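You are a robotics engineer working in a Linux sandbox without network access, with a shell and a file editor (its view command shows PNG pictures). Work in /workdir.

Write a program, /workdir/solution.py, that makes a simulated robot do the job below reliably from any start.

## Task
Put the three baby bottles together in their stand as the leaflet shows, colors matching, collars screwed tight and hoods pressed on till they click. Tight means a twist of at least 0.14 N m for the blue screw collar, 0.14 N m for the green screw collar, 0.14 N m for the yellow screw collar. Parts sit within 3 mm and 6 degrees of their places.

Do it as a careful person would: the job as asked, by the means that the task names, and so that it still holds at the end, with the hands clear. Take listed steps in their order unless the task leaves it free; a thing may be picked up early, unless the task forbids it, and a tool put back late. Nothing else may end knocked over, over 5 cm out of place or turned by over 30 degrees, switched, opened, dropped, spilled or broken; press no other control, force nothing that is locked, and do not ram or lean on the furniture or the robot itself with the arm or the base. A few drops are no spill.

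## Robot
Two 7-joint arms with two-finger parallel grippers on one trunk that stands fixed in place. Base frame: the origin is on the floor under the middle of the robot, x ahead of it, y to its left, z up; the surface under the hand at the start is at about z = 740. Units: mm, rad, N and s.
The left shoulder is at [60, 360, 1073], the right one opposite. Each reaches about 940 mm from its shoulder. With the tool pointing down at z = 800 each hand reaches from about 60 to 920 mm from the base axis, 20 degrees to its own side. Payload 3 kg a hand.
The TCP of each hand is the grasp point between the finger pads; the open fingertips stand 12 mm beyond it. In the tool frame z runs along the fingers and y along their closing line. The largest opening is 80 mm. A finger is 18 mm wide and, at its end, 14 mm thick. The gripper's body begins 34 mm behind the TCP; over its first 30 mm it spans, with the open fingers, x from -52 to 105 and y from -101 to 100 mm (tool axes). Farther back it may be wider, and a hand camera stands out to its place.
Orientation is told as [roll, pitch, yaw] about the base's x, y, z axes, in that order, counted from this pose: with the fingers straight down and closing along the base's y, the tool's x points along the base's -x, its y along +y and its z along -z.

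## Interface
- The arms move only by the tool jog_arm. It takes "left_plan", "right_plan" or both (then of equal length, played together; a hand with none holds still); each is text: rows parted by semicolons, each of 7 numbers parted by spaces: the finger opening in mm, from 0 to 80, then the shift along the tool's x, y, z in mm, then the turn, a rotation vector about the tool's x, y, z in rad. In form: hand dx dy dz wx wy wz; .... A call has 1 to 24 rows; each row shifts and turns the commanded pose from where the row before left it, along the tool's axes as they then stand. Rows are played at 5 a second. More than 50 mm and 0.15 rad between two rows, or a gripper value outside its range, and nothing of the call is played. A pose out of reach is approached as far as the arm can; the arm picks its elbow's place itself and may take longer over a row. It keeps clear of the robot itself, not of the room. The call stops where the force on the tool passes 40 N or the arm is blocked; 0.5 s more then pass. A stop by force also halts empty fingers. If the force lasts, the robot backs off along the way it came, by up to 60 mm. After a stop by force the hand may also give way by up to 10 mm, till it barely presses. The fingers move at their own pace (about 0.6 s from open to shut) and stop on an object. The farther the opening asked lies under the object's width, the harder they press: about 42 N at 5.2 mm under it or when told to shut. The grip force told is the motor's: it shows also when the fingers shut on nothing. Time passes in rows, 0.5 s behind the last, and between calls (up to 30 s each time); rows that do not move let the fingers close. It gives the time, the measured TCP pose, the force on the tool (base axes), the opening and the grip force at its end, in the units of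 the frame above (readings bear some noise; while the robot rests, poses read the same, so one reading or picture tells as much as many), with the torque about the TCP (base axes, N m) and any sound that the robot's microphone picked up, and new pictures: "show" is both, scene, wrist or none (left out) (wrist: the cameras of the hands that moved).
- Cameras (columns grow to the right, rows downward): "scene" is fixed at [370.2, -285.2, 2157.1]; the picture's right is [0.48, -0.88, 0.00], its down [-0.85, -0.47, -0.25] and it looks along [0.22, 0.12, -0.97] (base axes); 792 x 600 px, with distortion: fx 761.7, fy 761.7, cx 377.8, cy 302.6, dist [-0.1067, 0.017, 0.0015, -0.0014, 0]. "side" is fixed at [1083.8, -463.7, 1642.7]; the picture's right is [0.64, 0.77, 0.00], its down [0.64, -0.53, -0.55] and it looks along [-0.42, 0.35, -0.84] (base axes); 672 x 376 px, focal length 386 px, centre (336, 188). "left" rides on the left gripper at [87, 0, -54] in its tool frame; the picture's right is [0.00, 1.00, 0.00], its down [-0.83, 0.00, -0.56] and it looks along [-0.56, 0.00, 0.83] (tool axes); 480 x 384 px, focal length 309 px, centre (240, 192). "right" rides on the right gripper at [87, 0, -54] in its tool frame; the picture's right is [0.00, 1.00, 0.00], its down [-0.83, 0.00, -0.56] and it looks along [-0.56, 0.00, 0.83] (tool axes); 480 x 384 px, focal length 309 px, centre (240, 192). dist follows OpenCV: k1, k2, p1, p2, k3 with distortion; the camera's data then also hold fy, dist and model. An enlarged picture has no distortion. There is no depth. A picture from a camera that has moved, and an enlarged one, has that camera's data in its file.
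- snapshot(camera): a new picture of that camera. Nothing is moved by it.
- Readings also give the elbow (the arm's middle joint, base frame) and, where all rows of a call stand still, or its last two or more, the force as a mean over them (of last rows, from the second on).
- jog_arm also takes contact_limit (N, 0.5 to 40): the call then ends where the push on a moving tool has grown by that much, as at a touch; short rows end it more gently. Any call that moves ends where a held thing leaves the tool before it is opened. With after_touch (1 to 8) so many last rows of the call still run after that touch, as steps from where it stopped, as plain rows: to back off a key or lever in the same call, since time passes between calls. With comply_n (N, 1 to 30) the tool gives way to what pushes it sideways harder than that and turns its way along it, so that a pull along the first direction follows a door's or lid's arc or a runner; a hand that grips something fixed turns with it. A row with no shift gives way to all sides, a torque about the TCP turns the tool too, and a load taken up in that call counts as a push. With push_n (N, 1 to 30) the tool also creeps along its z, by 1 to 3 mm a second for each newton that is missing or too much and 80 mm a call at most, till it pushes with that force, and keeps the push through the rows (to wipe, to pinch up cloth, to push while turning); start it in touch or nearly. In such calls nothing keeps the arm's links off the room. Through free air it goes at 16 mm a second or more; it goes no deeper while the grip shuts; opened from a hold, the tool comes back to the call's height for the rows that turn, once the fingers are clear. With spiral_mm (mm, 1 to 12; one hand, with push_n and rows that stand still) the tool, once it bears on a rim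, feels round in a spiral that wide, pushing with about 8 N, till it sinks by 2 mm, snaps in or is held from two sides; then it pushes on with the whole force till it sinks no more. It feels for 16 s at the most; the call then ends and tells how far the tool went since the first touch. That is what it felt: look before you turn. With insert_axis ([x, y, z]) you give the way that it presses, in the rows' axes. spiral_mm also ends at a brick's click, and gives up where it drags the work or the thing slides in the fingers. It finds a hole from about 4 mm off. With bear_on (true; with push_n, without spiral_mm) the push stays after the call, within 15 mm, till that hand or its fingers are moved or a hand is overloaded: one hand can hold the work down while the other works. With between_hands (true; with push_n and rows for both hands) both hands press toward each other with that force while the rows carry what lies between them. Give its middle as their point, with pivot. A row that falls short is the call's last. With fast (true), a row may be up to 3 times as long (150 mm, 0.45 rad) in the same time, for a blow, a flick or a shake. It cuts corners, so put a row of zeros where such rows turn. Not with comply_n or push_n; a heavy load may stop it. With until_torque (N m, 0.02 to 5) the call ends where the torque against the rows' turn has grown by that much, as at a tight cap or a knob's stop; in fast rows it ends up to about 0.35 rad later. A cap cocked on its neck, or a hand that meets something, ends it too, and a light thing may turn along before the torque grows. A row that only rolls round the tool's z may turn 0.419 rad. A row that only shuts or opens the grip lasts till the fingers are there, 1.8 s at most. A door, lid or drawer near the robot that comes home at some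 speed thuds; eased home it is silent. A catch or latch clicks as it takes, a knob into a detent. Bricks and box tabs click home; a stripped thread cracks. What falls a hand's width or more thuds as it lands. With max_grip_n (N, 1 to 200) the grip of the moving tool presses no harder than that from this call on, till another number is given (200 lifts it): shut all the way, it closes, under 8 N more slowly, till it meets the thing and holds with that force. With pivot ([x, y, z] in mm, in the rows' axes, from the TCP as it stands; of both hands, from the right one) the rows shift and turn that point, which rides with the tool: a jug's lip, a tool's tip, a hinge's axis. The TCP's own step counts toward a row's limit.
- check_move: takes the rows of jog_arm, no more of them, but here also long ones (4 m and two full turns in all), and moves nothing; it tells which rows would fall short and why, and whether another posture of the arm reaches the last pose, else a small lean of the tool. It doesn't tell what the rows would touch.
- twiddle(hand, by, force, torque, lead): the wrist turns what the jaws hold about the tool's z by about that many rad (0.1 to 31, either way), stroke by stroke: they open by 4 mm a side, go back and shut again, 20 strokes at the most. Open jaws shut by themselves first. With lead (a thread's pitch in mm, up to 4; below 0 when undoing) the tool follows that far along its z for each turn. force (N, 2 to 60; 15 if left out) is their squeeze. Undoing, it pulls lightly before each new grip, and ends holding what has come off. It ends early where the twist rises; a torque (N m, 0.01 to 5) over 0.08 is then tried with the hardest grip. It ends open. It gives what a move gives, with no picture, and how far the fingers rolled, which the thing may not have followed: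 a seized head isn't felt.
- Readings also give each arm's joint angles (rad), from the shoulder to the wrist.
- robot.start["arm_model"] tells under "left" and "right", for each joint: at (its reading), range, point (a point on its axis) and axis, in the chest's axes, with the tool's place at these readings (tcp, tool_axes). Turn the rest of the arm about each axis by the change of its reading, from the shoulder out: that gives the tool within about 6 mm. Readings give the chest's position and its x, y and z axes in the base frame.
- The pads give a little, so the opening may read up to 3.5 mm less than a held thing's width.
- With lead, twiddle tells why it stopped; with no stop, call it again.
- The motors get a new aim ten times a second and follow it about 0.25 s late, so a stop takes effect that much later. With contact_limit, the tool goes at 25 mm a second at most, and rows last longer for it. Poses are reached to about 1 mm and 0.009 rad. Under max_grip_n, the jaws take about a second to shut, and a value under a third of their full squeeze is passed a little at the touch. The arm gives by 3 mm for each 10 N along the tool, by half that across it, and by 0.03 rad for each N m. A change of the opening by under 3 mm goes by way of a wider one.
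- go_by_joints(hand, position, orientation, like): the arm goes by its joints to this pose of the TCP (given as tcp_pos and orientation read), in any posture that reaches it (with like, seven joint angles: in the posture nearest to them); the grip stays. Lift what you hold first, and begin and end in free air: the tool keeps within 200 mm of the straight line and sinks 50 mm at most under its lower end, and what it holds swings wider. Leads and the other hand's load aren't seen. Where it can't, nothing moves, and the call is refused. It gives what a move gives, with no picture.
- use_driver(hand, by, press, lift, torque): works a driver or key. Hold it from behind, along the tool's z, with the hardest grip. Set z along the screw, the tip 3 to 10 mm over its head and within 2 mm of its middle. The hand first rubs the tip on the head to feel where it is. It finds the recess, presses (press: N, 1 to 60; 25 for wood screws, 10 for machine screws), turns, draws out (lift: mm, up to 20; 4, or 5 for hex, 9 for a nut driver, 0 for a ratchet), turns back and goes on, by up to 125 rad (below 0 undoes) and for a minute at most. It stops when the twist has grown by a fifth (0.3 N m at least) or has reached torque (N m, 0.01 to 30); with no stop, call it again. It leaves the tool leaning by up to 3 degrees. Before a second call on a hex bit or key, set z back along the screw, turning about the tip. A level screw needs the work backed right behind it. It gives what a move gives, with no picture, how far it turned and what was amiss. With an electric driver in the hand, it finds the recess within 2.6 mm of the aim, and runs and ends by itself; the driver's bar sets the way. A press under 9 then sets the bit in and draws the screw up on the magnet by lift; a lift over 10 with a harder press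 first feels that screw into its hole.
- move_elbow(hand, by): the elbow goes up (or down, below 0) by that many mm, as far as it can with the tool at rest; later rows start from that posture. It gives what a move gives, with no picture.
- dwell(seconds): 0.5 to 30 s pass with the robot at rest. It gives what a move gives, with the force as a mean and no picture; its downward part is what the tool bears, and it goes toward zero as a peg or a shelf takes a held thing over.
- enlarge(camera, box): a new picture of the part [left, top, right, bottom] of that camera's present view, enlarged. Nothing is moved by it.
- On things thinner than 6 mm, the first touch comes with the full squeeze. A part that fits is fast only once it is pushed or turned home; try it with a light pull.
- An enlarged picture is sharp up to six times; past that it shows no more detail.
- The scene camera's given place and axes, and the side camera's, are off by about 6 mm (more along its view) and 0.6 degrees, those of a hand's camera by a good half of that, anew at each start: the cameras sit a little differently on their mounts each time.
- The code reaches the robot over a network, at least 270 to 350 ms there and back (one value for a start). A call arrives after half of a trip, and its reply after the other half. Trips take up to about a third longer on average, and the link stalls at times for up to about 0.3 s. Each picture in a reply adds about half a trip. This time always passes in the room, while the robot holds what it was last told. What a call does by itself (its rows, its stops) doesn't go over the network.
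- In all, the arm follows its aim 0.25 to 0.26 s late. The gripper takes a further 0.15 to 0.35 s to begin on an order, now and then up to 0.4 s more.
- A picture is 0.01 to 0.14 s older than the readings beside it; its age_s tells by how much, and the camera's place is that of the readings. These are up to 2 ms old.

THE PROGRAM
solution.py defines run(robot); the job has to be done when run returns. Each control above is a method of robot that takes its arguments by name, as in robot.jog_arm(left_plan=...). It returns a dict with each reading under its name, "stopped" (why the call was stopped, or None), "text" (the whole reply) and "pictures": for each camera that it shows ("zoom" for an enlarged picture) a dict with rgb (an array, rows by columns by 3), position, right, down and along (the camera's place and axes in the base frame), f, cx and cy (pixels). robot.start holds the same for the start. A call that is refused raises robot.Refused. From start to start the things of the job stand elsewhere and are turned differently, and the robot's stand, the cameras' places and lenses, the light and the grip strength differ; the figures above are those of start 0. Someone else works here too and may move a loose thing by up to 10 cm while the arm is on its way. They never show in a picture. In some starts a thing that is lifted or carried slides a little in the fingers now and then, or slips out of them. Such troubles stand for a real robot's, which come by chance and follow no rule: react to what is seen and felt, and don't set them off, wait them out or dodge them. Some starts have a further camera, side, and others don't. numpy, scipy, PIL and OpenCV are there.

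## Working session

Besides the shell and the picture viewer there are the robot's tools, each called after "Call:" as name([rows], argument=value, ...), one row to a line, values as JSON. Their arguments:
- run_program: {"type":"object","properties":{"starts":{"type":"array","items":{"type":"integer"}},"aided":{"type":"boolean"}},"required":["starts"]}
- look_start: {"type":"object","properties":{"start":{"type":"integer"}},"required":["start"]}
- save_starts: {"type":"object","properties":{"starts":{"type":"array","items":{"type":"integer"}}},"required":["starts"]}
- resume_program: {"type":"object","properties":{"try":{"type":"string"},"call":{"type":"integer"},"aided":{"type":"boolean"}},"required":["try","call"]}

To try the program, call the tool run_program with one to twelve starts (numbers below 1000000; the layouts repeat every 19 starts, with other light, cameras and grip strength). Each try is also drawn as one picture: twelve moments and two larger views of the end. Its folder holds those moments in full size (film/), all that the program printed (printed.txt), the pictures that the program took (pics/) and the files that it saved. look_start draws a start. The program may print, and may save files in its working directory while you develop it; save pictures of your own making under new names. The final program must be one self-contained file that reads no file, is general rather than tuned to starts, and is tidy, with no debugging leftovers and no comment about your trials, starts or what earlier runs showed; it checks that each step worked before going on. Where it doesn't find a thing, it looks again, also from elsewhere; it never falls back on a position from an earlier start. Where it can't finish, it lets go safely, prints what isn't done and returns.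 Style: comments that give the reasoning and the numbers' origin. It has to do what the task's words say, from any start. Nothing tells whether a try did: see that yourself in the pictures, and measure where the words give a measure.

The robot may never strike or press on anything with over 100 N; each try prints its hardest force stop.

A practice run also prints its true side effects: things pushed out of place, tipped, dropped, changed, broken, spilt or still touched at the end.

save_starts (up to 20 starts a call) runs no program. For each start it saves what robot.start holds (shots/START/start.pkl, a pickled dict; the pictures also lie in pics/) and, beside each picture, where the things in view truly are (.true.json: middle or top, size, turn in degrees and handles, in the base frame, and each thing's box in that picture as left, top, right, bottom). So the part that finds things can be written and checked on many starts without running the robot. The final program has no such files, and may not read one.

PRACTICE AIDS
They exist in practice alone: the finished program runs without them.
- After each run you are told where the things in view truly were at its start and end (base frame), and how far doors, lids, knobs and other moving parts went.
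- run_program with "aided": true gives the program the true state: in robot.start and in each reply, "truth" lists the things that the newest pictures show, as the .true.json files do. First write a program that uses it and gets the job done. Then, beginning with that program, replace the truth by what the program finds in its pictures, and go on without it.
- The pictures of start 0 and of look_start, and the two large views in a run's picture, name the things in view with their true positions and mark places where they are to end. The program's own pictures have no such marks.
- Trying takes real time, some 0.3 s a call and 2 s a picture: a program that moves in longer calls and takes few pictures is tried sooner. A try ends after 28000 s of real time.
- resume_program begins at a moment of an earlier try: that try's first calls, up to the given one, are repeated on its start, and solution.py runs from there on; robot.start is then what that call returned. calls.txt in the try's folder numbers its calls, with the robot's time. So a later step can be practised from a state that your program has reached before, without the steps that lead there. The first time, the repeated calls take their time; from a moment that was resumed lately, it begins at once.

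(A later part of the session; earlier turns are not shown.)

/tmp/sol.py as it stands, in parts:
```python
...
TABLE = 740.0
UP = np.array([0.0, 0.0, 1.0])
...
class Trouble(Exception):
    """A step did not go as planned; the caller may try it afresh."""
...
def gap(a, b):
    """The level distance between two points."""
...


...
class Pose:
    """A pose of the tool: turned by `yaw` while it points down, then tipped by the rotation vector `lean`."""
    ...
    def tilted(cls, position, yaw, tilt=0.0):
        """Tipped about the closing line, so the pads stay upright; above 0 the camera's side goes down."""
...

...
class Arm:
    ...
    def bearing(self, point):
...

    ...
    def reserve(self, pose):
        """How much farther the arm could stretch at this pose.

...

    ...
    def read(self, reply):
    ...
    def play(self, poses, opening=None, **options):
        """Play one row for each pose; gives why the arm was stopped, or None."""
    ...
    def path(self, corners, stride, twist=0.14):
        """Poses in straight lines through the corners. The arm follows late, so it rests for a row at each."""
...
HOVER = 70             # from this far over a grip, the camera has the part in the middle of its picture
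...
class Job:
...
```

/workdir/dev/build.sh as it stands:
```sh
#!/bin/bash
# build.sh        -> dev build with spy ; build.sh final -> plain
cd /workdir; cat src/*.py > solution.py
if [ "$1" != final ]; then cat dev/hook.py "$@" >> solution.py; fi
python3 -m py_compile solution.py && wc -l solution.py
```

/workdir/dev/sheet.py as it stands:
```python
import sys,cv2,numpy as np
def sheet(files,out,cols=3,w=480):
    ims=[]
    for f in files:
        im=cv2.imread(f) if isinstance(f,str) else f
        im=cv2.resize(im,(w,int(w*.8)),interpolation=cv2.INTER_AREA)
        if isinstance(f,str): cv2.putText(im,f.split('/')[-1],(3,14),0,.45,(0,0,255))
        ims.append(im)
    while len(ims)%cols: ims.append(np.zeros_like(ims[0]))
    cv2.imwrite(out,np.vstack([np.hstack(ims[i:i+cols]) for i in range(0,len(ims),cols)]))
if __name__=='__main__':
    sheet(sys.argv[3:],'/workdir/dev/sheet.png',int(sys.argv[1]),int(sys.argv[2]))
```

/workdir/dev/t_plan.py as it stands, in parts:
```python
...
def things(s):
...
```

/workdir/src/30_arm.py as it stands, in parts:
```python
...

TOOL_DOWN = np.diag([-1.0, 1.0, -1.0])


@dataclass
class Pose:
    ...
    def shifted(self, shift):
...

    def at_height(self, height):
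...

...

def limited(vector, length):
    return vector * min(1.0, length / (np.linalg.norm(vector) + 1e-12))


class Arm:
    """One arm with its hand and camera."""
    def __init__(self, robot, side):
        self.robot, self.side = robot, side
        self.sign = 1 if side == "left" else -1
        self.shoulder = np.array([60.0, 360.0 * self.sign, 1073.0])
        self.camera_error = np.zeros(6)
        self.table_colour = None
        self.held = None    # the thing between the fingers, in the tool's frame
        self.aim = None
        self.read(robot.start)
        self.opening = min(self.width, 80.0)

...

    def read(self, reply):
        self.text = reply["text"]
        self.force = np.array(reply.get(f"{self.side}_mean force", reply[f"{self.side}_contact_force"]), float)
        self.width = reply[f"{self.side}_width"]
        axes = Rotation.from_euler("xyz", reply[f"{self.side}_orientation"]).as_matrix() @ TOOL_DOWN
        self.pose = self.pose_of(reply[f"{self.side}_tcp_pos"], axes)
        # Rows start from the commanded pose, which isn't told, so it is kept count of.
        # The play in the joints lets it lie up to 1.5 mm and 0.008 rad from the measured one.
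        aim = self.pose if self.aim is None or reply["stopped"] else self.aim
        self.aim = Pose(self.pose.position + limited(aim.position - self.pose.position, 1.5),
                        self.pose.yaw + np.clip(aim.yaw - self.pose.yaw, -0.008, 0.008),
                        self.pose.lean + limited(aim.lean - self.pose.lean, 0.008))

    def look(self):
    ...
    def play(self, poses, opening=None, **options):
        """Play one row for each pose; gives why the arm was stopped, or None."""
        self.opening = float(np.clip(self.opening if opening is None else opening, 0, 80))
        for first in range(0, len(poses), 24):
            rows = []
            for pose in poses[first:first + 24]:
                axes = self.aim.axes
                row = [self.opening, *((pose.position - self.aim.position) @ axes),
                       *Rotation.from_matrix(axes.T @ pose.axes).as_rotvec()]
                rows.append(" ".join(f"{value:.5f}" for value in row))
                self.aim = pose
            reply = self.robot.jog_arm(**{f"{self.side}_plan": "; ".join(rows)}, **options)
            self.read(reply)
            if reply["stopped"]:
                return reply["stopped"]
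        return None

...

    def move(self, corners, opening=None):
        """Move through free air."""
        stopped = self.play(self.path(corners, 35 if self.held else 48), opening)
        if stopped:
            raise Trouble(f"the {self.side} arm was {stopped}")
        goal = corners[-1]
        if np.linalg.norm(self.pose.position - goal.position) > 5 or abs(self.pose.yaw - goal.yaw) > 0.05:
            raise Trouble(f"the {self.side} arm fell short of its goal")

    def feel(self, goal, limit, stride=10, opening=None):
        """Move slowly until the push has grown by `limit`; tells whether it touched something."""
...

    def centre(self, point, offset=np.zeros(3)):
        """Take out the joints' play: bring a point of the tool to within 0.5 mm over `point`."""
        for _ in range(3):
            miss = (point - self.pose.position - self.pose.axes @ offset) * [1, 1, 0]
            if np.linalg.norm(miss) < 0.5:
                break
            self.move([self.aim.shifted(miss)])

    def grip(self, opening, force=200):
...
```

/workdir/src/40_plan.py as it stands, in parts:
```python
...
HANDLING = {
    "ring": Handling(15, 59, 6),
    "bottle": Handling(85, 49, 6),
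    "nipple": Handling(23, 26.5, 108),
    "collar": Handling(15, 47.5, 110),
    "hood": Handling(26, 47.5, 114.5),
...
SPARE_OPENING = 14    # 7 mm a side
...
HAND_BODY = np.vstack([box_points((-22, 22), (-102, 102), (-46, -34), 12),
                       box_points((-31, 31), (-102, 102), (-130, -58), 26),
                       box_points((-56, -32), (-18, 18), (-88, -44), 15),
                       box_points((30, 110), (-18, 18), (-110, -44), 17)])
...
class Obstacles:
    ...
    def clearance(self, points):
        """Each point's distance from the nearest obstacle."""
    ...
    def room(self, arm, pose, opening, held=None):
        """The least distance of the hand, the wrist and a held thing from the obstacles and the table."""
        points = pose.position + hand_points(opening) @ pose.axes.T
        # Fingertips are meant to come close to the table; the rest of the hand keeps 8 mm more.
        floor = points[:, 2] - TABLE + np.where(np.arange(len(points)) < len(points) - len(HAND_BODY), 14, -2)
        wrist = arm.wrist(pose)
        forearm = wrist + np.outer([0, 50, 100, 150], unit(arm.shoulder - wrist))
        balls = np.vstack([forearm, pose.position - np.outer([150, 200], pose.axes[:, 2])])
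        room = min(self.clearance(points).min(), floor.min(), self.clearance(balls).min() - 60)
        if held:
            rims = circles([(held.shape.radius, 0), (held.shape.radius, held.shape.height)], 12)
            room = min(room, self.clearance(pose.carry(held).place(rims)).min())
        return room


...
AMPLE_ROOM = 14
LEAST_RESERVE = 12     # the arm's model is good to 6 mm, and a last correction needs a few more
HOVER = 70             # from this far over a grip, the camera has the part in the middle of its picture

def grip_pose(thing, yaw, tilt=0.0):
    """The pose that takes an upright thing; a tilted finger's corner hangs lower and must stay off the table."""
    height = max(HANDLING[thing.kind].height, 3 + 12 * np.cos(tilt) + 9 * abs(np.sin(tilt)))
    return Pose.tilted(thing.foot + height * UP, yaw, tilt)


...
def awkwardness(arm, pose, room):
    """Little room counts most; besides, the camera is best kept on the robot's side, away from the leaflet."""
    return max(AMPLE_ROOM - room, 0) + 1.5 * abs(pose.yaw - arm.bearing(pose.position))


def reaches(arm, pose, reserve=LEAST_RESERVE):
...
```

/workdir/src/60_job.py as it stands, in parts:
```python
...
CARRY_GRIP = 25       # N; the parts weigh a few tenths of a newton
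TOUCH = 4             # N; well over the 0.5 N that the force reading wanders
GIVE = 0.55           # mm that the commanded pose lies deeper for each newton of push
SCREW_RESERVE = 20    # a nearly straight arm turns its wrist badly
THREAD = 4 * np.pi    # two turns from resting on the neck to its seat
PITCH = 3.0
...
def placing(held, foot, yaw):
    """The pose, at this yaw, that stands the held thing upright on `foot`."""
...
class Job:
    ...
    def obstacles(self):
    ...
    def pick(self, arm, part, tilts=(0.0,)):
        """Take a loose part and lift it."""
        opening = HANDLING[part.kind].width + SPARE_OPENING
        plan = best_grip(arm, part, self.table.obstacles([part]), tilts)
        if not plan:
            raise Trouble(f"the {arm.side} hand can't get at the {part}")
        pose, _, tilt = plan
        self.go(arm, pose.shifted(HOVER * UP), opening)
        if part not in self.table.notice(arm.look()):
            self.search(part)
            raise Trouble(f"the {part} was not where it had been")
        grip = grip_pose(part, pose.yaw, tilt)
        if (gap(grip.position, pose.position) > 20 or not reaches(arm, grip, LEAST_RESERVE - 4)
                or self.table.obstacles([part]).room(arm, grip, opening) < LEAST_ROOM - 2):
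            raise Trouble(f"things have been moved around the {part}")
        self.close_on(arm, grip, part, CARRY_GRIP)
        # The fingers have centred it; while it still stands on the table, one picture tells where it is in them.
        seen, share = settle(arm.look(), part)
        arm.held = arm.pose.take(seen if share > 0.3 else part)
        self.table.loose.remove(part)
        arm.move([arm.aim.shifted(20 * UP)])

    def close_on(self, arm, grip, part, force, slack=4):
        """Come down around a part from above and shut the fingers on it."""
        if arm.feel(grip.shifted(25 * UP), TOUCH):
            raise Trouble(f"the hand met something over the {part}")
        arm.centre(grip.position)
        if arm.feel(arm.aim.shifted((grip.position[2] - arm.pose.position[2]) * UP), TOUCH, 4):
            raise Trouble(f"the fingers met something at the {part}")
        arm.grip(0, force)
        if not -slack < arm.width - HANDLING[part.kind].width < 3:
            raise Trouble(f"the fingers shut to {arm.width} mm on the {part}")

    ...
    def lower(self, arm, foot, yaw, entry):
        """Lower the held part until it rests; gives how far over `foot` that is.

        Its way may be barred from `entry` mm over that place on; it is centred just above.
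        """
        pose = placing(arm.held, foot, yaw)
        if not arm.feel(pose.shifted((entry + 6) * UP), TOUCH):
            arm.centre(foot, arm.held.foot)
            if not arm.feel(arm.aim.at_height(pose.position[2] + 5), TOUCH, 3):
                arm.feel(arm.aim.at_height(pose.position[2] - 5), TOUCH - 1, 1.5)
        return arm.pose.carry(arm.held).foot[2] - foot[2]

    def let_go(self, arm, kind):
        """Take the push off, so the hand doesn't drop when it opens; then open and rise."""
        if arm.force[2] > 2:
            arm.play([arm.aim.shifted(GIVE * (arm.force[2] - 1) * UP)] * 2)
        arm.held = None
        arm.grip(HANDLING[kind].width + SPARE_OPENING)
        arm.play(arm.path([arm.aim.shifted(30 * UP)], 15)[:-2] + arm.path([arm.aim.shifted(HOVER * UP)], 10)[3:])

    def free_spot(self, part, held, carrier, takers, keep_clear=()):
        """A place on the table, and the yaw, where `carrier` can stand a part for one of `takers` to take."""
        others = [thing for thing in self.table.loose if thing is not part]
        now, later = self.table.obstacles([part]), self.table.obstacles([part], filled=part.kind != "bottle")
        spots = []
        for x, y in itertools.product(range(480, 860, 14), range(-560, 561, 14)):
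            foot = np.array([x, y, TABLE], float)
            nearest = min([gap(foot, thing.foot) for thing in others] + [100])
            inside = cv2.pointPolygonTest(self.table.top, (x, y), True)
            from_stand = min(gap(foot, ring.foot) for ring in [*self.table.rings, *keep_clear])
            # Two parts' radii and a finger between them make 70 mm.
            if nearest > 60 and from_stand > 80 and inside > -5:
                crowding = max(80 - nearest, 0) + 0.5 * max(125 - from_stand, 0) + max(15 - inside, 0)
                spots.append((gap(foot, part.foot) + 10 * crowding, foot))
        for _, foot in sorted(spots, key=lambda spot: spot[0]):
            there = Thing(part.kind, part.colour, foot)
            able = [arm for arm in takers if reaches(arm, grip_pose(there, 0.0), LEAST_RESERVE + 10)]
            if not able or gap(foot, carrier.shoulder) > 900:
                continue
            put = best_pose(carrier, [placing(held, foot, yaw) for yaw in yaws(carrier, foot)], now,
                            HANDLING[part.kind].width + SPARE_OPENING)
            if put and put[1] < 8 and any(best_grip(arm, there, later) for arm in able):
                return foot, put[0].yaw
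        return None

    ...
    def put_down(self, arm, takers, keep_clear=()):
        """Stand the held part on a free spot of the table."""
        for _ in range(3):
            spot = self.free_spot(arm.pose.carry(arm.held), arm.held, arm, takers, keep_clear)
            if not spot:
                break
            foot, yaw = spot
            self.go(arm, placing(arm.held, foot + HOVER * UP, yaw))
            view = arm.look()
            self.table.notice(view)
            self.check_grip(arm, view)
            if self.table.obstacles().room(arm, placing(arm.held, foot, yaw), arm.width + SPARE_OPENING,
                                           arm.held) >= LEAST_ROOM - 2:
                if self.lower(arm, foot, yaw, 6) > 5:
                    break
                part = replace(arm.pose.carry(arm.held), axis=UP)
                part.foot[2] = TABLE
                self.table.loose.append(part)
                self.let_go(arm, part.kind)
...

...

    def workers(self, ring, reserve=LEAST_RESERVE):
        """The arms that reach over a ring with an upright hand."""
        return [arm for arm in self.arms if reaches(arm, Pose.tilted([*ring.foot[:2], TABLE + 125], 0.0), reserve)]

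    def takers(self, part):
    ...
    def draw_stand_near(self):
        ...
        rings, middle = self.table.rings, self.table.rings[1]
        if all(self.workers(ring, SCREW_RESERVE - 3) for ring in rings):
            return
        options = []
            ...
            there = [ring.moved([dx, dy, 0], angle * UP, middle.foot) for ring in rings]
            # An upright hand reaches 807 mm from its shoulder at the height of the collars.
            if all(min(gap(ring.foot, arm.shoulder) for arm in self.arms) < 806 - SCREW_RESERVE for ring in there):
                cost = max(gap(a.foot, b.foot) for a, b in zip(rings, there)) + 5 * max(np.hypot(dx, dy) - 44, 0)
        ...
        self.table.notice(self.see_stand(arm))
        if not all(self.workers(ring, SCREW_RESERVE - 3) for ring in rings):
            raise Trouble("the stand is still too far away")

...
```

```bash
cd /workdir; python3 - <<'EOF'
def sub(p,*pairs):
    s=open(p).read()
    for a,b in zip(pairs[::2],pairs[1::2]):
        assert s.count(a)==1,(p,a,s.count(a)); s=s.replace(a,b)
    open(p,'w').write(s)
open('dev/sub.py','w').write('''def sub(p,*pairs):
    p='/workdir/src/'+p; s=open(p).read()
    for a,b in zip(pairs[::2],pairs[1::2]):
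        assert s.count(a)==1,(p,a,s.count(a)); s=s.replace(a,b)
    open(p,'w').write(s)
''')
sub('src/40_plan.py',
'''        # Fingertips are meant to come close to the table; the rest of the hand keeps 8 mm more.
        floor = points[:, 2] - TABLE + np.where(np.arange(len(points)) < len(points) - len(HAND_BODY), 14, -2)
''','''        # The table's height is known well, so the hand may come nearer to it than to other things.
        if points[:, 2].min() < TABLE + 1 or points[-len(HAND_BODY):, 2].min() < TABLE + 6:
            return 0.0
''',
'min(self.clearance(points).min(), floor.min(), self','min(self.clearance(points).min(), self',
'"""The least distance of the hand, the wrist and a held thing from the obstacles and the table."""','"""The least distance of the hand, the wrist and a held thing from the obstacles."""',
'''LEAST_RESERVE = 12     # the arm's model is good to 6 mm, and a last correction needs a few more
''','''LEAST_RESERVE = 6      # what the arm's model is good to
AMPLE_RESERVE = 16     # with less the elbow is nearly straight, and swings far for a small step
''',
'''    """The pose that takes an upright thing; a tilted finger's corner hangs lower and must stay off the table."""
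    height = max(HANDLING[thing.kind].height, 3 + 12 * np.cos(tilt) + 9 * abs(np.sin(tilt)))
''','''    """The pose that takes an upright thing; a tilted finger's corner goes no lower than an upright one's tip."""
    height = HANDLING[thing.kind].height + 12 * (np.cos(tilt) - 1) + 9 * abs(np.sin(tilt))
''',
'''    return max(AMPLE_ROOM - room, 0) + 1.5 * abs(pose.yaw - arm.bearing(pose.position))
''','''    return (max(AMPLE_ROOM - room, 0) + 0.5 * max(AMPLE_RESERVE - arm.reserve(pose), 0)
            + 1.5 * abs(pose.yaw - arm.bearing(pose.position)))
''')
sub('src/60_job.py',
'''SCREW_RESERVE = 20    # a nearly straight arm turns its wrist badly
''','',
'not reaches(arm, grip, LEAST_RESERVE - 4)','not reaches(arm, grip, LEAST_RESERVE - 3)',
'LEAST_RESERVE + 10)]','AMPLE_RESERVE + 4)]',
'''placing(arm.held, foot, yaw), arm.width + SPARE_OPENING,
                                           arm.held)''','''placing(arm.held, foot, yaw),
                                           HANDLING[arm.held.kind].width + SPARE_OPENING, arm.held)''',
'''    def workers(self, ring, reserve=LEAST_RESERVE):
        """The arms that reach over a ring with an upright hand."""
        return [arm for arm in self.arms if reaches(arm, Pose.tilted([*ring.foot[:2], TABLE + 125], 0.0), reserve)]
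''','''    def workers(self, ring, least=LEAST_RESERVE + 1):
        """The arms that easily reach over a ring with an upright hand; if none does, those that just do."""
        pose = Pose.tilted([*ring.foot[:2], TABLE + 141], 0.0)
        return ([arm for arm in self.arms if reaches(arm, pose, AMPLE_RESERVE)]
                or [arm for arm in self.arms if reaches(arm, pose, least)])
''',
'''        if all(self.workers(ring, SCREW_RESERVE - 3) for ring in rings):
            return''','''        if all(self.workers(ring, LEAST_RESERVE + 5) for ring in rings):
            return''',
'''            # An upright hand reaches 807 mm from its shoulder at the height of the collars.
            if all(min(gap(ring.foot, arm.shoulder) for arm in self.arms) < 806 - SCREW_RESERVE for ring in there):''',
'''            # An upright hand reaches 802 mm from its shoulder where it hovers over a bottle.
            if all(min(gap(ring.foot, arm.shoulder) for arm in self.arms) < 803 - AMPLE_RESERVE for ring in there):''',
'if not all(self.workers(ring, SCREW_RESERVE - 3) for ring in rings):','if not all(self.workers(ring, LEAST_RESERVE + 5) for ring in rings):',
'put and put[1] < 8 and','put and put[1] < 9 and')
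EOF
python3 dev/t_plan.py; dev/build.sh
```

```text
0 15 5s aNr t-0.3->676,-126; STAND [-42.   0.] -0.08 lean0.30; gBr->648,70; bCr t0.15->648,-140; gHr t0.15->648,-140; yHl->662,126
1 15 5s aNr t0.15->746,70; aNr t0.15->592,-168; aNl->690,84; gCl->676,112
2 15 4s aNr t-0.48 c15->746,168; aNl->662,126; aNl->662,126; bCr->634,0; yHl t0.15->662,126
3 15 3s aNl->606,196; gCl t0.3->816,210; yHl->620,182
4 15 3s aNl t0.4->634,0; gCl->648,140; bHl->592,210
5 15 4s STAND [-21.  -9.] 0.00 lean0.15; bBl->662,140; aNl->620,182; aNl->620,182; gCl->662,126; bHl->718,56; yHl->620,182
6 15 6s aNr->662,-308; STAND [-48. -18.] 0.40 lean0.00; bBl t0.15->704,84; bCr t-0.7 c14->676,-448; yHl->662,126
7 15 5s aNr t0.15->816,-210; bBl t0.4->662,-42; gCl->732,28; bHl->690,98; yHl->690,98
8 15 8s gBr->746,-308; STAND [-33. -18.] 0.08 lean0.15; bBl->662,14; aNr t0.48 c6->690,-126; aNl->718,56; gCl t0.3->732,28; yCl->676,112; bHl t0.4->676,112; yHl->662,126
9 15 6s STAND [-15.   9.] -0.08 lean0.00; gBr->606,-196; yBr->718,-56; aNr->648,-140; aNr->606,-196; bCr t0.4->648,-140; gCl c8; gHr->564,-224
10 15 4s gBr->606,-196; bCr t0.15->704,-56; yCr->704,-70; gHr->606,-196
11 15 5s aNr t-0.7 c13->634,-154; gCr t0.3->802,-168; bCr->634,-154
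12 15 4s bBl->732,42; bHl->620,168; yHl->690,98
13 15 4s aNl->592,154
14 15 6s yCr t0.3->816,-224; yBr t-0.4 c9->676,126; gCl->662,126; yHl->662,126
15 15 3s yCl->662,126; yHl->620,182
16 15 4s aNl->620,140; yHl->620,182
17 15 4s gBr t0.15->788,-70; aNr c7
18 15 8s aNr t-0.4 c14->662,168; aNl->634,154; bCr->620,-112; yCr t0.15->830,-336; bHl t0.3->830,378; yHl t0.15->634,154
1462 solution.py
```

Call:
run_program(starts=[13], aided=true)

```text
start 13: the program ran to its end; ended at 17 s after 10 calls; force stops 0; side effects: none; picture: runs/013_start13/film.png
truly, at the start (base frame, mm): baby bottle stand middle [703.0, 18.0, 754.0], turned -90.0 degrees; blue baby bottle middle [597.0, 264.0, 794.0], turned -10.0 degrees; bottle nipple middle [699.0, 262.0, 761.0], turned -39.0 degrees; green baby bottle middle [763.0, -196.0, 794.0], turned 87.0 degrees; bottle nipple middle [647.0, -240.0, 761.0], turned -83.0 degrees; yellow baby bottle middle [785.0, -303.0, 794.0], turned 6.0 degrees; bottle nipple middle [788.0, 83.0, 761.0], turned -93.0 degrees; blue screw collar middle [633.0, -162.0, 748.0], turned 129.0 degrees; blue bottle hood middle [579.0, 376.0, 762.0], turned 118.0 degrees; green screw collar middle [576.0, 55.0, 748.0], turned 15.0 degrees; green bottle hood middle [683.0, -342.0, 762.0], turned -9.0 degrees; yellow screw collar middle [569.0, -288.0, 748.0], turned 99.0 degrees; yellow bottle hood middle [779.0, 226.0, 762.0], turned -123.0 degrees
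truly, at the end (base frame, mm): baby bottle stand middle [703.0, 18.0, 754.0], turned -90.0 degrees; blue baby bottle middle [597.0, 264.0, 794.0], turned -10.0 degrees; bottle nipple middle [699.0, 262.0, 761.0], turned -39.0 degrees; green baby bottle middle [763.0, -196.0, 794.0], turned 87.0 degrees; bottle nipple middle [647.0, -240.0, 761.0], turned -83.0 degrees; yellow baby bottle middle [785.0, -303.0, 794.0], turned 6.0 degrees; bottle nipple middle [788.0, 83.0, 761.0], turned -93.0 degrees; blue screw collar middle [633.0, -162.0, 748.0], turned 129.0 degrees; blue bottle hood middle [579.0, 376.0, 762.0], turned 118.0 degrees; green screw collar middle [576.0, 55.0, 748.0], turned 15.0 degrees; green bottle hood middle [683.0, -342.0, 762.0], turned -9.0 degrees; yellow screw collar middle [569.0, -288.0, 748.0], turned 99.0 degrees; yellow bottle hood middle [779.0, 226.0, 762.0], turned -123.0 degrees
#1 t=2.7 move/park l n=9  p=[420.3, 518.5, 1029.6] o=[0.0, 0.0, 0.0] F=[0.1, 0.2, 0.2] Tz=-0.02 w=80.2  
#2 t=6.2 move/park r n=13  p=[419.2, -520.1, 1032.5] o=[0.0, 0.0, 0.0] F=[-0.1, 0.3, -0.1] Tz=0.05 w=79.7  
#3 snapshot {'camera': 'scene'}
#4 snapshot {'camera': 'side'}
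#5 t=9.4 move/go l n=6  p=[540.0, 420.2, 1028.2] o=[0.0, 0.0, 0.0] F=[-0.1, 0.4, 0.1] Tz=0.0 w=80.2  
#6 snapshot {'camera': 'left'}
#7 t=12.4 move/park l n=8  p=[420.6, 518.7, 1030.6] o=[0.0, 0.0, 0.0] F=[1.1, 0.6, -0.8] Tz=0.0 w=80.2  
#8 t=14.5 move/go r n=6  p=[540.6, -419.4, 1032.6] o=[0.0, 0.0, 0.0] F=[0.1, -0.4, -1.0] Tz=0.01 w=79.7  
#9 snapshot {'camera': 'right'}
#10 t=17.2 move/park r n=6  p=[420.9, -521.7, 1024.9] o=[0.0, 0.0, 0.0] F=[-0.4, -0.1, -0.4] Tz=-0.02 w=79.7  
Not finished: the right arm fell short of its goal.
calls 10 cpu 0
```

```bash
cd /workdir; cat > dev/x1.py <<'EOF'
def _run(robot):
    j=Job(robot); a=j.arms[1]
    for p,yaw in (([420,-520,1030],0),([540,-420,1030],0),([420,-520,1030],0),([540,-130,1030],0),([700,-100,900],1.3),([700,-100,900],-1.3),([830,-300,930],0)):
        a.play(a.path([Pose.tilted(p,yaw)],48)); a.aim=Pose.tilted(p,yaw)
        for k in range(3):
            r=robot.dwell(seconds=0.5); print('     ',r['clock'],(np.array(r['right_tcp_pos'])-p).round(1),r['right_orientation'],r['right_elbow'],r['right_joint angles'])
EOF
dev/build.sh dev/x1.py
```

```text
1468 solution.py
```

Call:
run_program(starts=[13], aided=true)

```text
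start 13: the program ran to its end; ended at 50 s after 28 calls; force stops 0; side effects: none; picture: runs/014_start13/film.png
truly, at the start (base frame, mm): baby bottle stand middle [703.0, 18.0, 754.0], turned -90.0 degrees; blue baby bottle middle [597.0, 264.0, 794.0], turned -10.0 degrees; bottle nipple middle [699.0, 262.0, 761.0], turned -39.0 degrees; green baby bottle middle [763.0, -196.0, 794.0], turned 87.0 degrees; bottle nipple middle [647.0, -240.0, 761.0], turned -83.0 degrees; yellow baby bottle middle [785.0, -303.0, 794.0], turned 6.0 degrees; bottle nipple middle [788.0, 83.0, 761.0], turned -93.0 degrees; blue screw collar middle [633.0, -162.0, 748.0], turned 129.0 degrees; blue bottle hood middle [579.0, 376.0, 762.0], turned 118.0 degrees; green screw collar middle [576.0, 55.0, 748.0], turned 15.0 degrees; green bottle hood middle [683.0, -342.0, 762.0], turned -9.0 degrees; yellow screw collar middle [569.0, -288.0, 748.0], turned 99.0 degrees; yellow bottle hood middle [779.0, 226.0, 762.0], turned -123.0 degrees
truly, at the end (base frame, mm): baby bottle stand middle [703.0, 18.0, 754.0], turned -90.0 degrees; blue baby bottle middle [597.0, 264.0, 794.0], turned -10.0 degrees; bottle nipple middle [699.0, 262.0, 761.0], turned -39.0 degrees; green baby bottle middle [763.0, -196.0, 794.0], turned 87.0 degrees; bottle nipple middle [647.0, -240.0, 761.0], turned -83.0 degrees; yellow baby bottle middle [785.0, -303.0, 794.0], turned 6.0 degrees; bottle nipple middle [788.0, 83.0, 761.0], turned -93.0 degrees; blue screw collar middle [633.0, -162.0, 748.0], turned 129.0 degrees; blue bottle hood middle [579.0, 376.0, 762.0], turned 118.0 degrees; green screw collar middle [576.0, 55.0, 748.0], turned 15.0 degrees; green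 bottle hood middle [683.0, -342.0, 762.0], turned -9.0 degrees; yellow screw collar middle [569.0, -288.0, 748.0], turned 99.0 degrees; yellow bottle hood middle [779.0, 226.0, 762.0], turned -123.0 degrees; bottle brush middle [1120.0, -430.0, 772.0], turned 84.0 degrees; leaflet middle [980.0, 45.0, 873.0], turned -105.0 degrees
 0.0, 0.0] [-10.1, -392.2, 1389.7] [0.003, -0.456, -0.41, 2.616, -0.216, 0.958, -0.243]
#12 dwell {'seconds': 0.5}
      19.4 [ 0.1  1.9 -1.6] [0.0, 0.0, 0.0] [-10.1, -392.2, 1389.7] [0.003, -0.456, -0.41, 2.616, -0.216, 0.958, -0.243]
#13 t=22.5 _run/run r n=11  p=[539.5, -130.8, 1026.0] o=[0.0, 0.0, 0.0] F=[0.1, 1.2, -0.1] Tz=0.02 w=79.7  
#14 dwell {'seconds': 0.5}
      23.8 [-0.5 -1.2 -3.8] [0.0, 0.0, 0.0] [137.0, -322.8, 1390.7] [0.356, 0.002, 0.089, 2.189, 0.0, 0.951, 0.445]
#15 dwell {'seconds': 0.5}
      25.1 [-0.4 -1.2 -3.8] [0.0, 0.0, 0.0] [137.0, -322.8, 1390.7] [0.356, 0.002, 0.089, 2.189, 0.0, 0.951, 0.445]
#16 dwell {'seconds': 0.5}
      26.5 [-0.5 -1.2 -3.8] [0.0, 0.0, 0.0] [137.0, -322.8, 1390.7] [0.356, 0.002, 0.089, 2.189, 0.0, 0.951, 0.445]
#17 t=29.8 _run/run r n=12  p=[701.2, -101.6, 900.1] o=[0.002, 0.004, 1.3] F=[-0.7, -0.5, -0.3] Tz=-0.01 w=79.7  
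#18 dwell {'seconds': 0.5}
      31.1 [ 1.2 -1.7  0.2] [0.002, 0.004, 1.298] [304.9, -287.5, 1279.5] [0.227, 0.634, 0.187, 1.614, -0.141, 0.909, -0.834]
#19 dwell {'seconds': 0.5}
      32.5 [ 1.1 -1.7  0.2] [0.002, 0.004, 1.298] [304.9, -287.5, 1279.5] [0.227, 0.634, 0.187, 1.614, -0.141, 0.909, -0.834]
#20 dwell {'seconds': 0.5}
      33.8 [ 1.1 -1.7  0.2] [0.002, 0.004, 1.298] [304.9, -287.5, 1279.5] [0.227, 0.634, 0.187, 1.614, -0.141, 0.909, -0.834]
#21 t=38.9 _run/run r n=21  p=[699.8, -99.3, 900.6] o=[-0.002, -0.002, -1.3] F=[-0.9, -0.2, -1.6] Tz=-0.03 w=79.7  
#22 dwell {'seconds': 0.5}
      40.2 [-0.2  0.7  0.6] [-0.002, -0.002, -1.299] [281.1, -228.7, 1278.8] [0.63, 0.642, -0.291, 1.616, 0.218, 0.915, 1.56]
#23 dwell {'seconds': 0.5}
      41.6 [-0.2  0.7  0.6] [-0.002, -0.002, -1.299] [281.1, -228.7, 1278.8] [0.63, 0.642, -0.291, 1.616, 0.218, 0.915, 1.56]
#24 dwell {'seconds': 0.5}
      42.9 [-0.2  0.7  0.6] [-0.002, -0.002, -1.299] [281.1, -228.7, 1278.8] [0.63, 0.642, -0.291, 1.616, 0.218, 0.915, 1.56]
#25 t=46.1 _run/run r n=12  p=[827.6, -300.0, 929.8] o=[0.003, -0.002, 0.0] F=[0.0, 0.5, 0.3] Tz=0.03 w=79.7  
#26 dwell {'seconds': 0.5}
      47.4 [-2.4  0.1 -0.1] [0.003, -0.002, 0.0] [353.0, -328.4, 1214.1] [0.133, 0.881, -0.089, 1.093, 0.079, 1.168, 0.044]
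#27 dwell {'seconds': 0.5}
      48.8 [-2.4  0.1 -0.1] [0.003, -0.002, 0.0] [353.0, -328.4, 1214.1] [0.133, 0.881, -0.089, 1.093, 0.079, 1.168, 0.044]
#28 dwell {'seconds': 0.5}
      50.1 [-2.4  0.1 -0.1] [0.003, -0.002, 0.0] [353.0, -328.4, 1214.1] [0.133, 0.881, -0.089, 1.093, 0.079, 1.168, 0.044]
calls 28 cpu 0
```

```bash
cd /workdir; grep -v dwell runs/014_start13/printed.txt | head -14 | cut -c1-200
```

```text
#1 t=3.1 _run/run r n=11  p=[420.4, -520.8, 1029.2] o=[0.0, 0.0, 0.0] F=[-0.2, -0.2, -0.8] Tz=-0.01 w=79.7  
      4.5 [ 0.6 -0.6 -0.8] [0.0, 0.0, 0.0] [-10.5, -390.3, 1390.8] [-0.017, -0.45, -0.394, 2.611, -0.204, 0.958, -0.257]
      5.8 [ 0.6 -0.6 -0.7] [0.0, 0.0, 0.0] [-10.5, -390.3, 1390.8] [-0.017, -0.45, -0.394, 2.611, -0.204, 0.958, -0.257]
      7.3 [ 0.6 -0.6 -0.7] [0.0, 0.0, 0.0] [-10.5, -390.3, 1390.8] [-0.017, -0.45, -0.394, 2.611, -0.204, 0.958, -0.257]
#5 t=9.4 _run/run r n=6  p=[539.7, -418.1, 1030.5] o=[0.0, 0.0, 0.0] F=[-0.9, -0.2, 0.6] Tz=-0.04 w=79.7  
      10.7 [-0.5  1.7  0.6] [0.0, 0.0, 0.0] [93.7, -377.1, 1395.9] [0.141, -0.148, -0.257, 2.346, -0.047, 0.939, -0.086]
      12.1 [-0.5  1.7  0.5] [0.0, 0.0, 0.0] [93.7, -377.1, 1395.9] [0.141, -0.148, -0.258, 2.346, -0.047, 0.939, -0.086]
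      13.4 [-0.5  1.7  0.5] [0.0, 0.0, 0.0] [93.7, -377.1, 1395.9] [0.141, -0.148, -0.258, 2.346, -0.047, 0.939, -0.086]
#9 t=15.4 _run/run r n=6  p=[420.0, -518.2, 1028.4] o=[0.0, 0.0, 0.0] F=[1.2, -0.7, -0.2] Tz=0.02 w=79.7  
      16.7 [ 0.1  1.9 -1.6] [0.0, 0.0, 0.0] [-10.1, -392.2, 1389.7] [0.003, -0.456, -0.41, 2.616, -0.216, 0.958, -0.243]
      18.1 [ 0.1  1.9 -1.6] [0.0, 0.0, 0.0] [-10.1, -392.2, 1389.7] [0.003, -0.456, -0.41, 2.616, -0.216, 0.958, -0.243]
      19.4 [ 0.1  1.9 -1.6] [0.0, 0.0, 0.0] [-10.1, -392.2, 1389.7] [0.003, -0.456, -0.41, 2.616, -0.216, 0.958, -0.243]
#13 t=22.5 _run/run r n=11  p=[539.5, -130.8, 1026.0] o=[0.0, 0.0, 0.0] F=[0.1, 1.2, -0.1] Tz=0.02 w=79.7  
      23.8 [-0.5 -1.2 -3.8] [0.0, 0.0, 0.0] [137.0, -322.8, 1390.7] [0.356, 0.002, 0.089, 2.189, 0.0, 0.951, 0.445]
```

```bash
cd /workdir; python3 - <<'EOF'
import sys; sys.path.insert(0,'dev')
from sub import sub
sub('30_arm.py',
'''TOOL_DOWN = np.diag([-1.0, 1.0, -1.0])
''','''TOOL_DOWN = np.diag([-1.0, 1.0, -1.0])
GIVE = 0.55    # mm that the commanded pose lies deeper than the tool for each newton of push
TOUCH = 4      # N; well over the 1.5 N that the force reading wanders
''',
'def read(self, reply):','def read(self, reply, as_planned=False):',
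'''        # Rows start from the commanded pose, which isn't told, so it is kept count of.
        # The play in the joints lets it lie up to 1.5 mm and 0.008 rad from the measured one.
        aim = self.pose if self.aim is None or reply["stopped"] else self.aim
        self.aim = Pose(self.pose.position + limited(aim.position - self.pose.position, 1.5),
                        self.pose.yaw + np.clip(aim.yaw - self.pose.yaw, -0.008, 0.008),
                        self.pose.lean + limited(aim.lean - self.pose.lean, 0.008))
''','''        # Rows start from the commanded pose, which isn't told. Counting the rows gives it best, since the
        # joints' play keeps the tool up to 3 mm from it; after a stop or a push only the readings tell.
        self.push = self.force[2] if self.force[2] > 2 else 0.0
        felt = self.pose.shifted(-GIVE * self.push * UP)
        if not as_planned or np.linalg.norm(self.aim.position - felt.position) > 6 or abs(self.aim.yaw - felt.yaw) > 0.03:
            self.aim = felt
''',
'''        self.aim = None
''','',
'''            self.read(reply)
''','''            self.read(reply, as_planned=not reply["stopped"] and "push_n" not in options)
''',
'goal.position) > 5 or','goal.position) > 10 or',
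'''def limited(vector, length):
    return vector * min(1.0, length / (np.linalg.norm(vector) + 1e-12))


''','',
'''    def centre(self, point, offset=np.zeros(3)):
        """Take out the joints' play: bring a point of the tool to within 0.5 mm over `point`."""
        for _ in range(3):
            miss = (point - self.pose.position - self.pose.axes @ offset) * [1, 1, 0]
            if np.linalg.norm(miss) < 0.5:
                break
            self.move([self.aim.shifted(miss)])
''','''    def descend(self, offset, goal, clear):
        """Bring the tool's point `offset` down to `goal`; tells whether something was touched on the way.

        The joints' play stays on one side as long as the arm keeps going down, so
        the aim is corrected in steps on the way, to be exact `clear` mm over the goal.
        """
        def miss(height):
            return goal + height * UP - self.pose.position - self.pose.axes @ offset

        for step, height in enumerate((clear + 19, clear + 13, clear + 8, clear + 3)):
            if step > 1 and np.linalg.norm(miss(height)[:2]) < 0.5:
                break
            if self.feel(self.aim.shifted(miss(height)), TOUCH):
                return True
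        return self.feel(self.aim.shifted(miss(0)), TOUCH, 3)
''')
sub('60_job.py',
'''TOUCH = 4             # N; well over the 0.5 N that the force reading wanders
GIVE = 0.55           # mm that the commanded pose lies deeper for each newton of push
''','',
'''        if arm.feel(grip.shifted(25 * UP), TOUCH):
            raise Trouble(f"the hand met something over the {part}")
        arm.centre(grip.position)
        if arm.feel(arm.aim.shifted((grip.position[2] - arm.pose.position[2]) * UP), TOUCH, 4):
            raise Trouble(f"the fingers met something at the {part}")
''','''        if arm.descend(np.zeros(3), grip.position, 15):
            raise Trouble(f"the hand met something over the {part}")
''',
'''        pose = placing(arm.held, foot, yaw)
        if not arm.feel(pose.shifted((entry + 6) * UP), TOUCH):
            arm.centre(foot, arm.held.foot)
            if not arm.feel(arm.aim.at_height(pose.position[2] + 5), TOUCH, 3):
                arm.feel(arm.aim.at_height(pose.position[2] - 5), TOUCH - 1, 1.5)
''','''        pose = placing(arm.held, foot, yaw)
        if np.linalg.norm(pose.lean - arm.aim.lean) > 0.015:
            arm.move([pose.at_height(arm.aim.position[2])])
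        if not arm.descend(arm.held.foot, foot + 3 * UP, entry - 3):
            arm.feel(arm.aim.shifted(-9 * UP), TOUCH - 1, 1.5)
''',
'''        if arm.force[2] > 2:
            arm.play([arm.aim.shifted(GIVE * (arm.force[2] - 1) * UP)] * 2)
''','''        if arm.push:
            arm.play([arm.aim.shifted(GIVE * (arm.push - 1) * UP)] * 2)
''',
'''        arm.play(arm.path([arm.aim.shifted(30 * UP)], 15)[:-2] + arm.path([arm.aim.shifted(HOVER * UP)], 10)[3:])
''','''        arm.move([arm.aim.shifted(HOVER * UP)], stride=18)
''')
sub('30_arm.py','def move(self, corners, opening=None):','def move(self, corners, opening=None, stride=48):',
'35 if self.held else 48)','min(stride, 35) if self.held else stride)')
EOF
dev/build.sh
```

```text
1462 solution.py
```

Call:
run_program(starts=[13], aided=true)

```text
start 13: the program ran to its end; ended at 129 s after 60 calls; force stops 0; side effects: bb bottle blue is still touched; picture: runs/015_start13/film.png
truly, at the start (base frame, mm): baby bottle stand middle [703.0, 18.0, 754.0], turned -90.0 degrees; blue baby bottle middle [597.0, 264.0, 794.0], turned -10.0 degrees; bottle nipple middle [699.0, 262.0, 761.0], turned -39.0 degrees; green baby bottle middle [763.0, -196.0, 794.0], turned 87.0 degrees; bottle nipple middle [647.0, -240.0, 761.0], turned -83.0 degrees; yellow baby bottle middle [785.0, -303.0, 794.0], turned 6.0 degrees; bottle nipple middle [788.0, 83.0, 761.0], turned -93.0 degrees; blue screw collar middle [633.0, -162.0, 748.0], turned 129.0 degrees; blue bottle hood middle [579.0, 376.0, 762.0], turned 118.0 degrees; green screw collar middle [576.0, 55.0, 748.0], turned 15.0 degrees; green bottle hood middle [683.0, -342.0, 762.0], turned -9.0 degrees; yellow screw collar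 middle [569.0, -288.0, 748.0], turned 99.0 degrees; yellow bottle hood middle [779.0, 226.0, 762.0], turned -123.0 degrees
truly, at the end (base frame, mm): baby bottle stand middle [703.0, 18.0, 754.0], turned -90.0 degrees; blue baby bottle middle [704.0, 95.0, 800.0], turned -23.0 degrees; bottle nipple middle [699.0, 262.0, 761.0], turned -39.0 degrees; green baby bottle middle [763.0, -196.0, 794.0], turned 87.0 degrees; bottle nipple middle [647.0, -240.0, 761.0], turned -83.0 degrees; yellow baby bottle middle [785.0, -303.0, 794.0], turned 6.0 degrees; bottle nipple middle [591.0, 155.0, 761.0], turned -115.0 degrees; blue screw collar middle [633.0, -162.0, 748.0], turned 129.0 degrees; blue bottle hood middle [579.0, 376.0, 762.0], turned 118.0 degrees; green screw collar middle [576.0, 55.0, 748.0], turned 15.0 degrees; green bottle hood middle [683.0, -342.0, 762.0], turned -9.0 degrees; yellow screw collar middle [569.0, -288.0, 748.0], turned 99.0 degrees; yellow bottle hood middle [779.0, 226.0, 762.0], turned -123.0 degrees; leaflet middle [980.0, 45.0, 873.0], turned -105.0 degrees
_n': 200} p=[593.1, 152.7, 762.0] o=[0.007, 0.096, -0.7] F=[0.8, 0.9, 0.2] Tz=0.0 w=40.9  
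   T: nipple [591, 155, 761] t0
#45 t=99.5 move/let_go l n=6  p=[593.2, 151.1, 832.5] o=[0.007, 0.096, -0.7] F=[0.0, 0.4, 0.1] Tz=-0.02 w=40.9  
#46 t=103.0 move/go l n=10  p=[599.9, 265.3, 895.0] o=[0.004, 0.002, -0.211] F=[0.0, -0.2, 0.2] Tz=0.04 w=62.8  
#47 snapshot {'camera': 'left'}
#48 t=106.6 feel/descend l n=6 {'contact_limit': 4} p=[595.9, 265.4, 859.7] o=[0.004, 0.002, -0.211] F=[-0.1, 0.2, -0.2] Tz=-0.03 w=62.8  
#49 t=108.1 feel/descend l n=3 {'contact_limit': 4} p=[597.0, 264.8, 852.7] o=[0.004, 0.002, -0.211] F=[-0.1, 0.2, -0.2] Tz=0.03 w=62.8  
#50 t=111.3 feel/descend l n=12 {'contact_limit': 4} p=[596.5, 264.5, 824.7] o=[0.004, 0.002, -0.211] F=[0.5, 0.7, -0.1] Tz=-0.01 w=62.8  
#51 t=114.1 grip/close_on l n=1 {'max_grip_n': 25} p=[596.4, 264.8, 824.7] o=[-0.004, 0.005, -0.211] F=[-0.7, -0.1, 1.4] Tz=-0.01 w=48.9  
#52 snapshot {'camera': 'left'}
#53 t=116.0 move/pick l n=3  p=[596.2, 265.2, 845.6] o=[-0.004, 0.005, -0.211] F=[-0.1, 0.0, -0.4] Tz=-0.01 w=48.9  
   T: blue bottle [597, 265, 815] t0
#54 t=119.2 move/go l n=11  p=[702.0, 92.3, 884.2] o=[-0.005, 0.007, -0.433] F=[-0.8, 0.4, -0.1] Tz=0.0 w=48.9  
   T: blue bottle [703, 92, 853] t0
#55 snapshot {'camera': 'left'}
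      grip [ 2.028e+00  2.420e-01 -3.335e+00 -3.000e-03 -1.400e-02] [1.]
#56 t=121.6 feel/descend l n=4 {'contact_limit': 4} p=[702.0, 94.4, 867.8] o=[-0.005, 0.007, -0.433] F=[0.2, 0.5, -0.4] Tz=0.01 w=48.9  
   T: blue bottle [703, 94, 837] t0
#57 t=123.0 feel/descend l n=3 {'contact_limit': 4} p=[701.9, 94.3, 862.3] o=[-0.005, 0.007, -0.433] F=[-0.7, 0.2, 0.6] Tz=0.01 w=48.9  
   T: blue bottle [703, 94, 832] t0
#58 t=124.5 feel/descend l n=3 {'contact_limit': 4} p=[703.0, 93.8, 857.0] o=[-0.005, 0.007, -0.433] F=[0.2, -0.2, -0.4] Tz=-0.01 w=48.9  
   T: blue bottle [704, 93, 826] t0
#59 t=125.9 feel/descend l n=3 {'contact_limit': 4} p=[701.9, 94.5, 852.0] o=[-0.005, 0.007, -0.433] F=[0.6, 0.1, -0.5] Tz=0.02 w=48.9  
   T: blue bottle [703, 94, 821] t0
#60 t=128.7 feel/descend l n=10 {'contact_limit': 4} p=[703.0, 95.3, 831.2] o=[-0.005, 0.007, -0.433] F=[0.5, -1.4, 1.6] Tz=0.03 w=48.9 STOP stopped in row 10 (left hand): the force on the tool changed by as much as was asked; the commanded pose now l 
   T: blue bottle [704, 95, 800] t0
      short 3.9 [ 0.47 -0.96  0.87]
Trouble: the blue bottle stopped 4 mm short of its place.
Not finished: no recovery yet.
calls 60 cpu 16
```

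```bash
cd /workdir; sed -n 1,75p runs/015_start13/printed.txt | cut -c1-170 | grep -v snapshot | sed -n 14,60p; python3 dev/sheet.py 3 620 runs/015_start13/pics/0{32,34,39,47,52,55}_left.png 2>&1 | tail -1; ls runs/015_start13/pics | grep png | tr '\n' ' '
```

```text
#23 t=53.0 move/go l n=15  p=[706.4, 134.2, 891.1] o=[0.0, 0.002, -1.69] F=[-0.6, 0.6, 0.2] Tz=0.0 w=80.2  
#25 t=56.8 move/go l n=12  p=[665.1, 108.8, 889.8] o=[-0.002, -0.002, -0.396] F=[-0.6, -0.1, -0.3] Tz=0.0 w=80.2  
#27 t=60.6 move/go l n=12  p=[678.1, 62.0, 890.5] o=[-0.004, 0.001, 0.904] F=[0.2, 0.5, -0.1] Tz=-0.03 w=80.2  
#29 t=68.8 move/go l n=12  p=[788.5, 85.8, 834.5] o=[0.002, 0.0, -0.396] F=[0.0, -0.6, -0.6] Tz=-0.02 w=40.0  
#31 t=72.4 feel/descend l n=6 {'contact_limit': 4} p=[788.9, 82.6, 796.9] o=[0.002, 0.0, -0.396] F=[0.0, 0.6, -0.4] Tz=-0.02 w=40.0  
#32 t=73.8 feel/descend l n=3 {'contact_limit': 4} p=[788.7, 83.9, 791.0] o=[0.002, 0.0, -0.396] F=[0.4, 0.0, 0.1] Tz=0.02 w=40.0  
#33 t=77.0 feel/descend l n=12 {'contact_limit': 4} p=[789.3, 83.5, 760.4] o=[0.002, 0.0, -0.396] F=[0.2, -0.5, -0.2] Tz=-0.02 w=40.0  
#34 t=79.7 grip/close_on l n=1 {'max_grip_n': 25} p=[789.7, 83.6, 760.9] o=[0.002, 0.0, -0.396] F=[0.9, 1.6, 3.0] Tz=0.0 w=25.6  
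#36 t=81.8 move/pick l n=3  p=[789.8, 83.5, 781.0] o=[0.002, 0.0, -0.396] F=[0.2, -0.7, -0.1] Tz=0.01 w=25.6  
   T: nipple [789, 84, 781] t0
#37 t=85.2 move/go l n=11  p=[591.1, 151.6, 828.1] o=[0.002, 0.003, -0.7] F=[0.5, 0.1, -0.4] Tz=-0.02 w=25.6  
   T: nipple [590, 152, 828] t0
      grip [ 2.084 -0.235 -1.07   0.003 -0.098] [0.72]
#39 t=87.6 move/lower l n=3  p=[593.1, 150.7, 828.8] o=[0.007, 0.096, -0.7] F=[-0.1, -0.7, 0.0] Tz=0.03 w=25.6  
   T: nipple [592, 151, 829] t6
#40 t=90.6 feel/descend l n=7 {'contact_limit': 4} p=[593.8, 153.3, 785.6] o=[0.007, 0.096, -0.7] F=[0.2, -0.1, -1.0] Tz=-0.01 w=25.6  
   T: nipple [593, 154, 786] t5
#41 t=92.1 feel/descend l n=3 {'contact_limit': 4} p=[593.1, 152.6, 777.8] o=[0.007, 0.096, -0.7] F=[-0.3, 0.6, 1.0] Tz=0.0 w=25.6  
   T: nipple [592, 153, 778] t6
#42 t=94.5 feel/descend l n=8 {'contact_limit': 4} p=[592.9, 152.8, 764.0] o=[0.007, 0.096, -0.7] F=[0.4, -0.1, -0.5] Tz=-0.02 w=25.6  
   T: nipple [592, 153, 764] t6
#43 t=96.1 feel/lower l n=8 {'contact_limit': 3} p=[593.1, 152.6, 762.1] o=[0.007, 0.096, -0.7] F=[-0.1, -0.1, 0.5] Tz=0.02 w=25.6 STOP stopped in row 4 (left hand): the 
   T: nipple [592, 153, 762] t5
#44 t=97.5 grip/let_go l n=1 {'max_grip_n': 200} p=[593.1, 152.7, 762.0] o=[0.007, 0.096, -0.7] F=[0.8, 0.9, 0.2] Tz=0.0 w=40.9  
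   T: nipple [591, 155, 761] t0
#45 t=99.5 move/let_go l n=6  p=[593.2, 151.1, 832.5] o=[0.007, 0.096, -0.7] F=[0.0, 0.4, 0.1] Tz=-0.02 w=40.9  
#46 t=103.0 move/go l n=10  p=[599.9, 265.3, 895.0] o=[0.004, 0.002, -0.211] F=[0.0, -0.2, 0.2] Tz=0.04 w=62.8  
#48 t=106.6 feel/descend l n=6 {'contact_limit': 4} p=[595.9, 265.4, 859.7] o=[0.004, 0.002, -0.211] F=[-0.1, 0.2, -0.2] Tz=-0.03 w=62.8  
#49 t=108.1 feel/descend l n=3 {'contact_limit': 4} p=[597.0, 264.8, 852.7] o=[0.004, 0.002, -0.211] F=[-0.1, 0.2, -0.2] Tz=0.03 w=62.8  
#50 t=111.3 feel/descend l n=12 {'contact_limit': 4} p=[596.5, 264.5, 824.7] o=[0.004, 0.002, -0.211] F=[0.5, 0.7, -0.1] Tz=-0.01 w=62.8  
#51 t=114.1 grip/close_on l n=1 {'max_grip_n': 25} p=[596.4, 264.8, 824.7] o=[-0.004, 0.005, -0.211] F=[-0.7, -0.1, 1.4] Tz=-0.01 w=48.9  
#53 t=116.0 move/pick l n=3  p=[596.2, 265.2, 845.6] o=[-0.004, 0.005, -0.211] F=[-0.1, 0.0, -0.4] Tz=-0.01 w=48.9  
   T: blue bottle [597, 265, 815] t0
#54 t=119.2 move/go l n=11  p=[702.0, 92.3, 884.2] o=[-0.005, 0.007, -0.433] F=[-0.8, 0.4, -0.1] Tz=0.0 w=48.9  
   T: blue bottle [703, 92, 853] t0
      grip [ 2.028e+00  2.420e-01 -3.335e+00 -3.000e-03 -1.400e-02] [1.]
#56 t=121.6 feel/descend l n=4 {'contact_limit': 4} p=[702.0, 94.4, 867.8] o=[-0.005, 0.007, -0.433] F=[0.2, 0.5, -0.4] Tz=0.01 w=48.9  
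   T: blue bottle [703, 94, 837] t0
#57 t=123.0 feel/descend l n=3 {'contact_limit': 4} p=[701.9, 94.3, 862.3] o=[-0.005, 0.007, -0.433] F=[-0.7, 0.2, 0.6] Tz=0.01 w=48.9  
   T: blue bottle [703, 94, 832] t0
#58 t=124.5 feel/descend l n=3 {'contact_limit': 4} p=[703.0, 93.8, 857.0] o=[-0.005, 0.007, -0.433] F=[0.2, -0.2, -0.4] Tz=-0.01 w=48.9  
   T: blue bottle [704, 93, 826] t0
#59 t=125.9 feel/descend l n=3 {'contact_limit': 4} p=[701.9, 94.5, 852.0] o=[-0.005, 0.007, -0.433] F=[0.6, 0.1, -0.5] Tz=0.02 w=48.9  
   T: blue bottle [703, 94, 821] t0

000_left.png 000_right.png 000_scene.png 000_side.png 004_scene.png 005_side.png 007_left.png 011_right.png 015_left.png 019_right.png 022_right.png 024_right.png 027_right.png 031_left.png 034_left.png 036_left.png 039_left.png 045_left.png 049_left.png 061_left.png 067_left.png 071_left.png 
```

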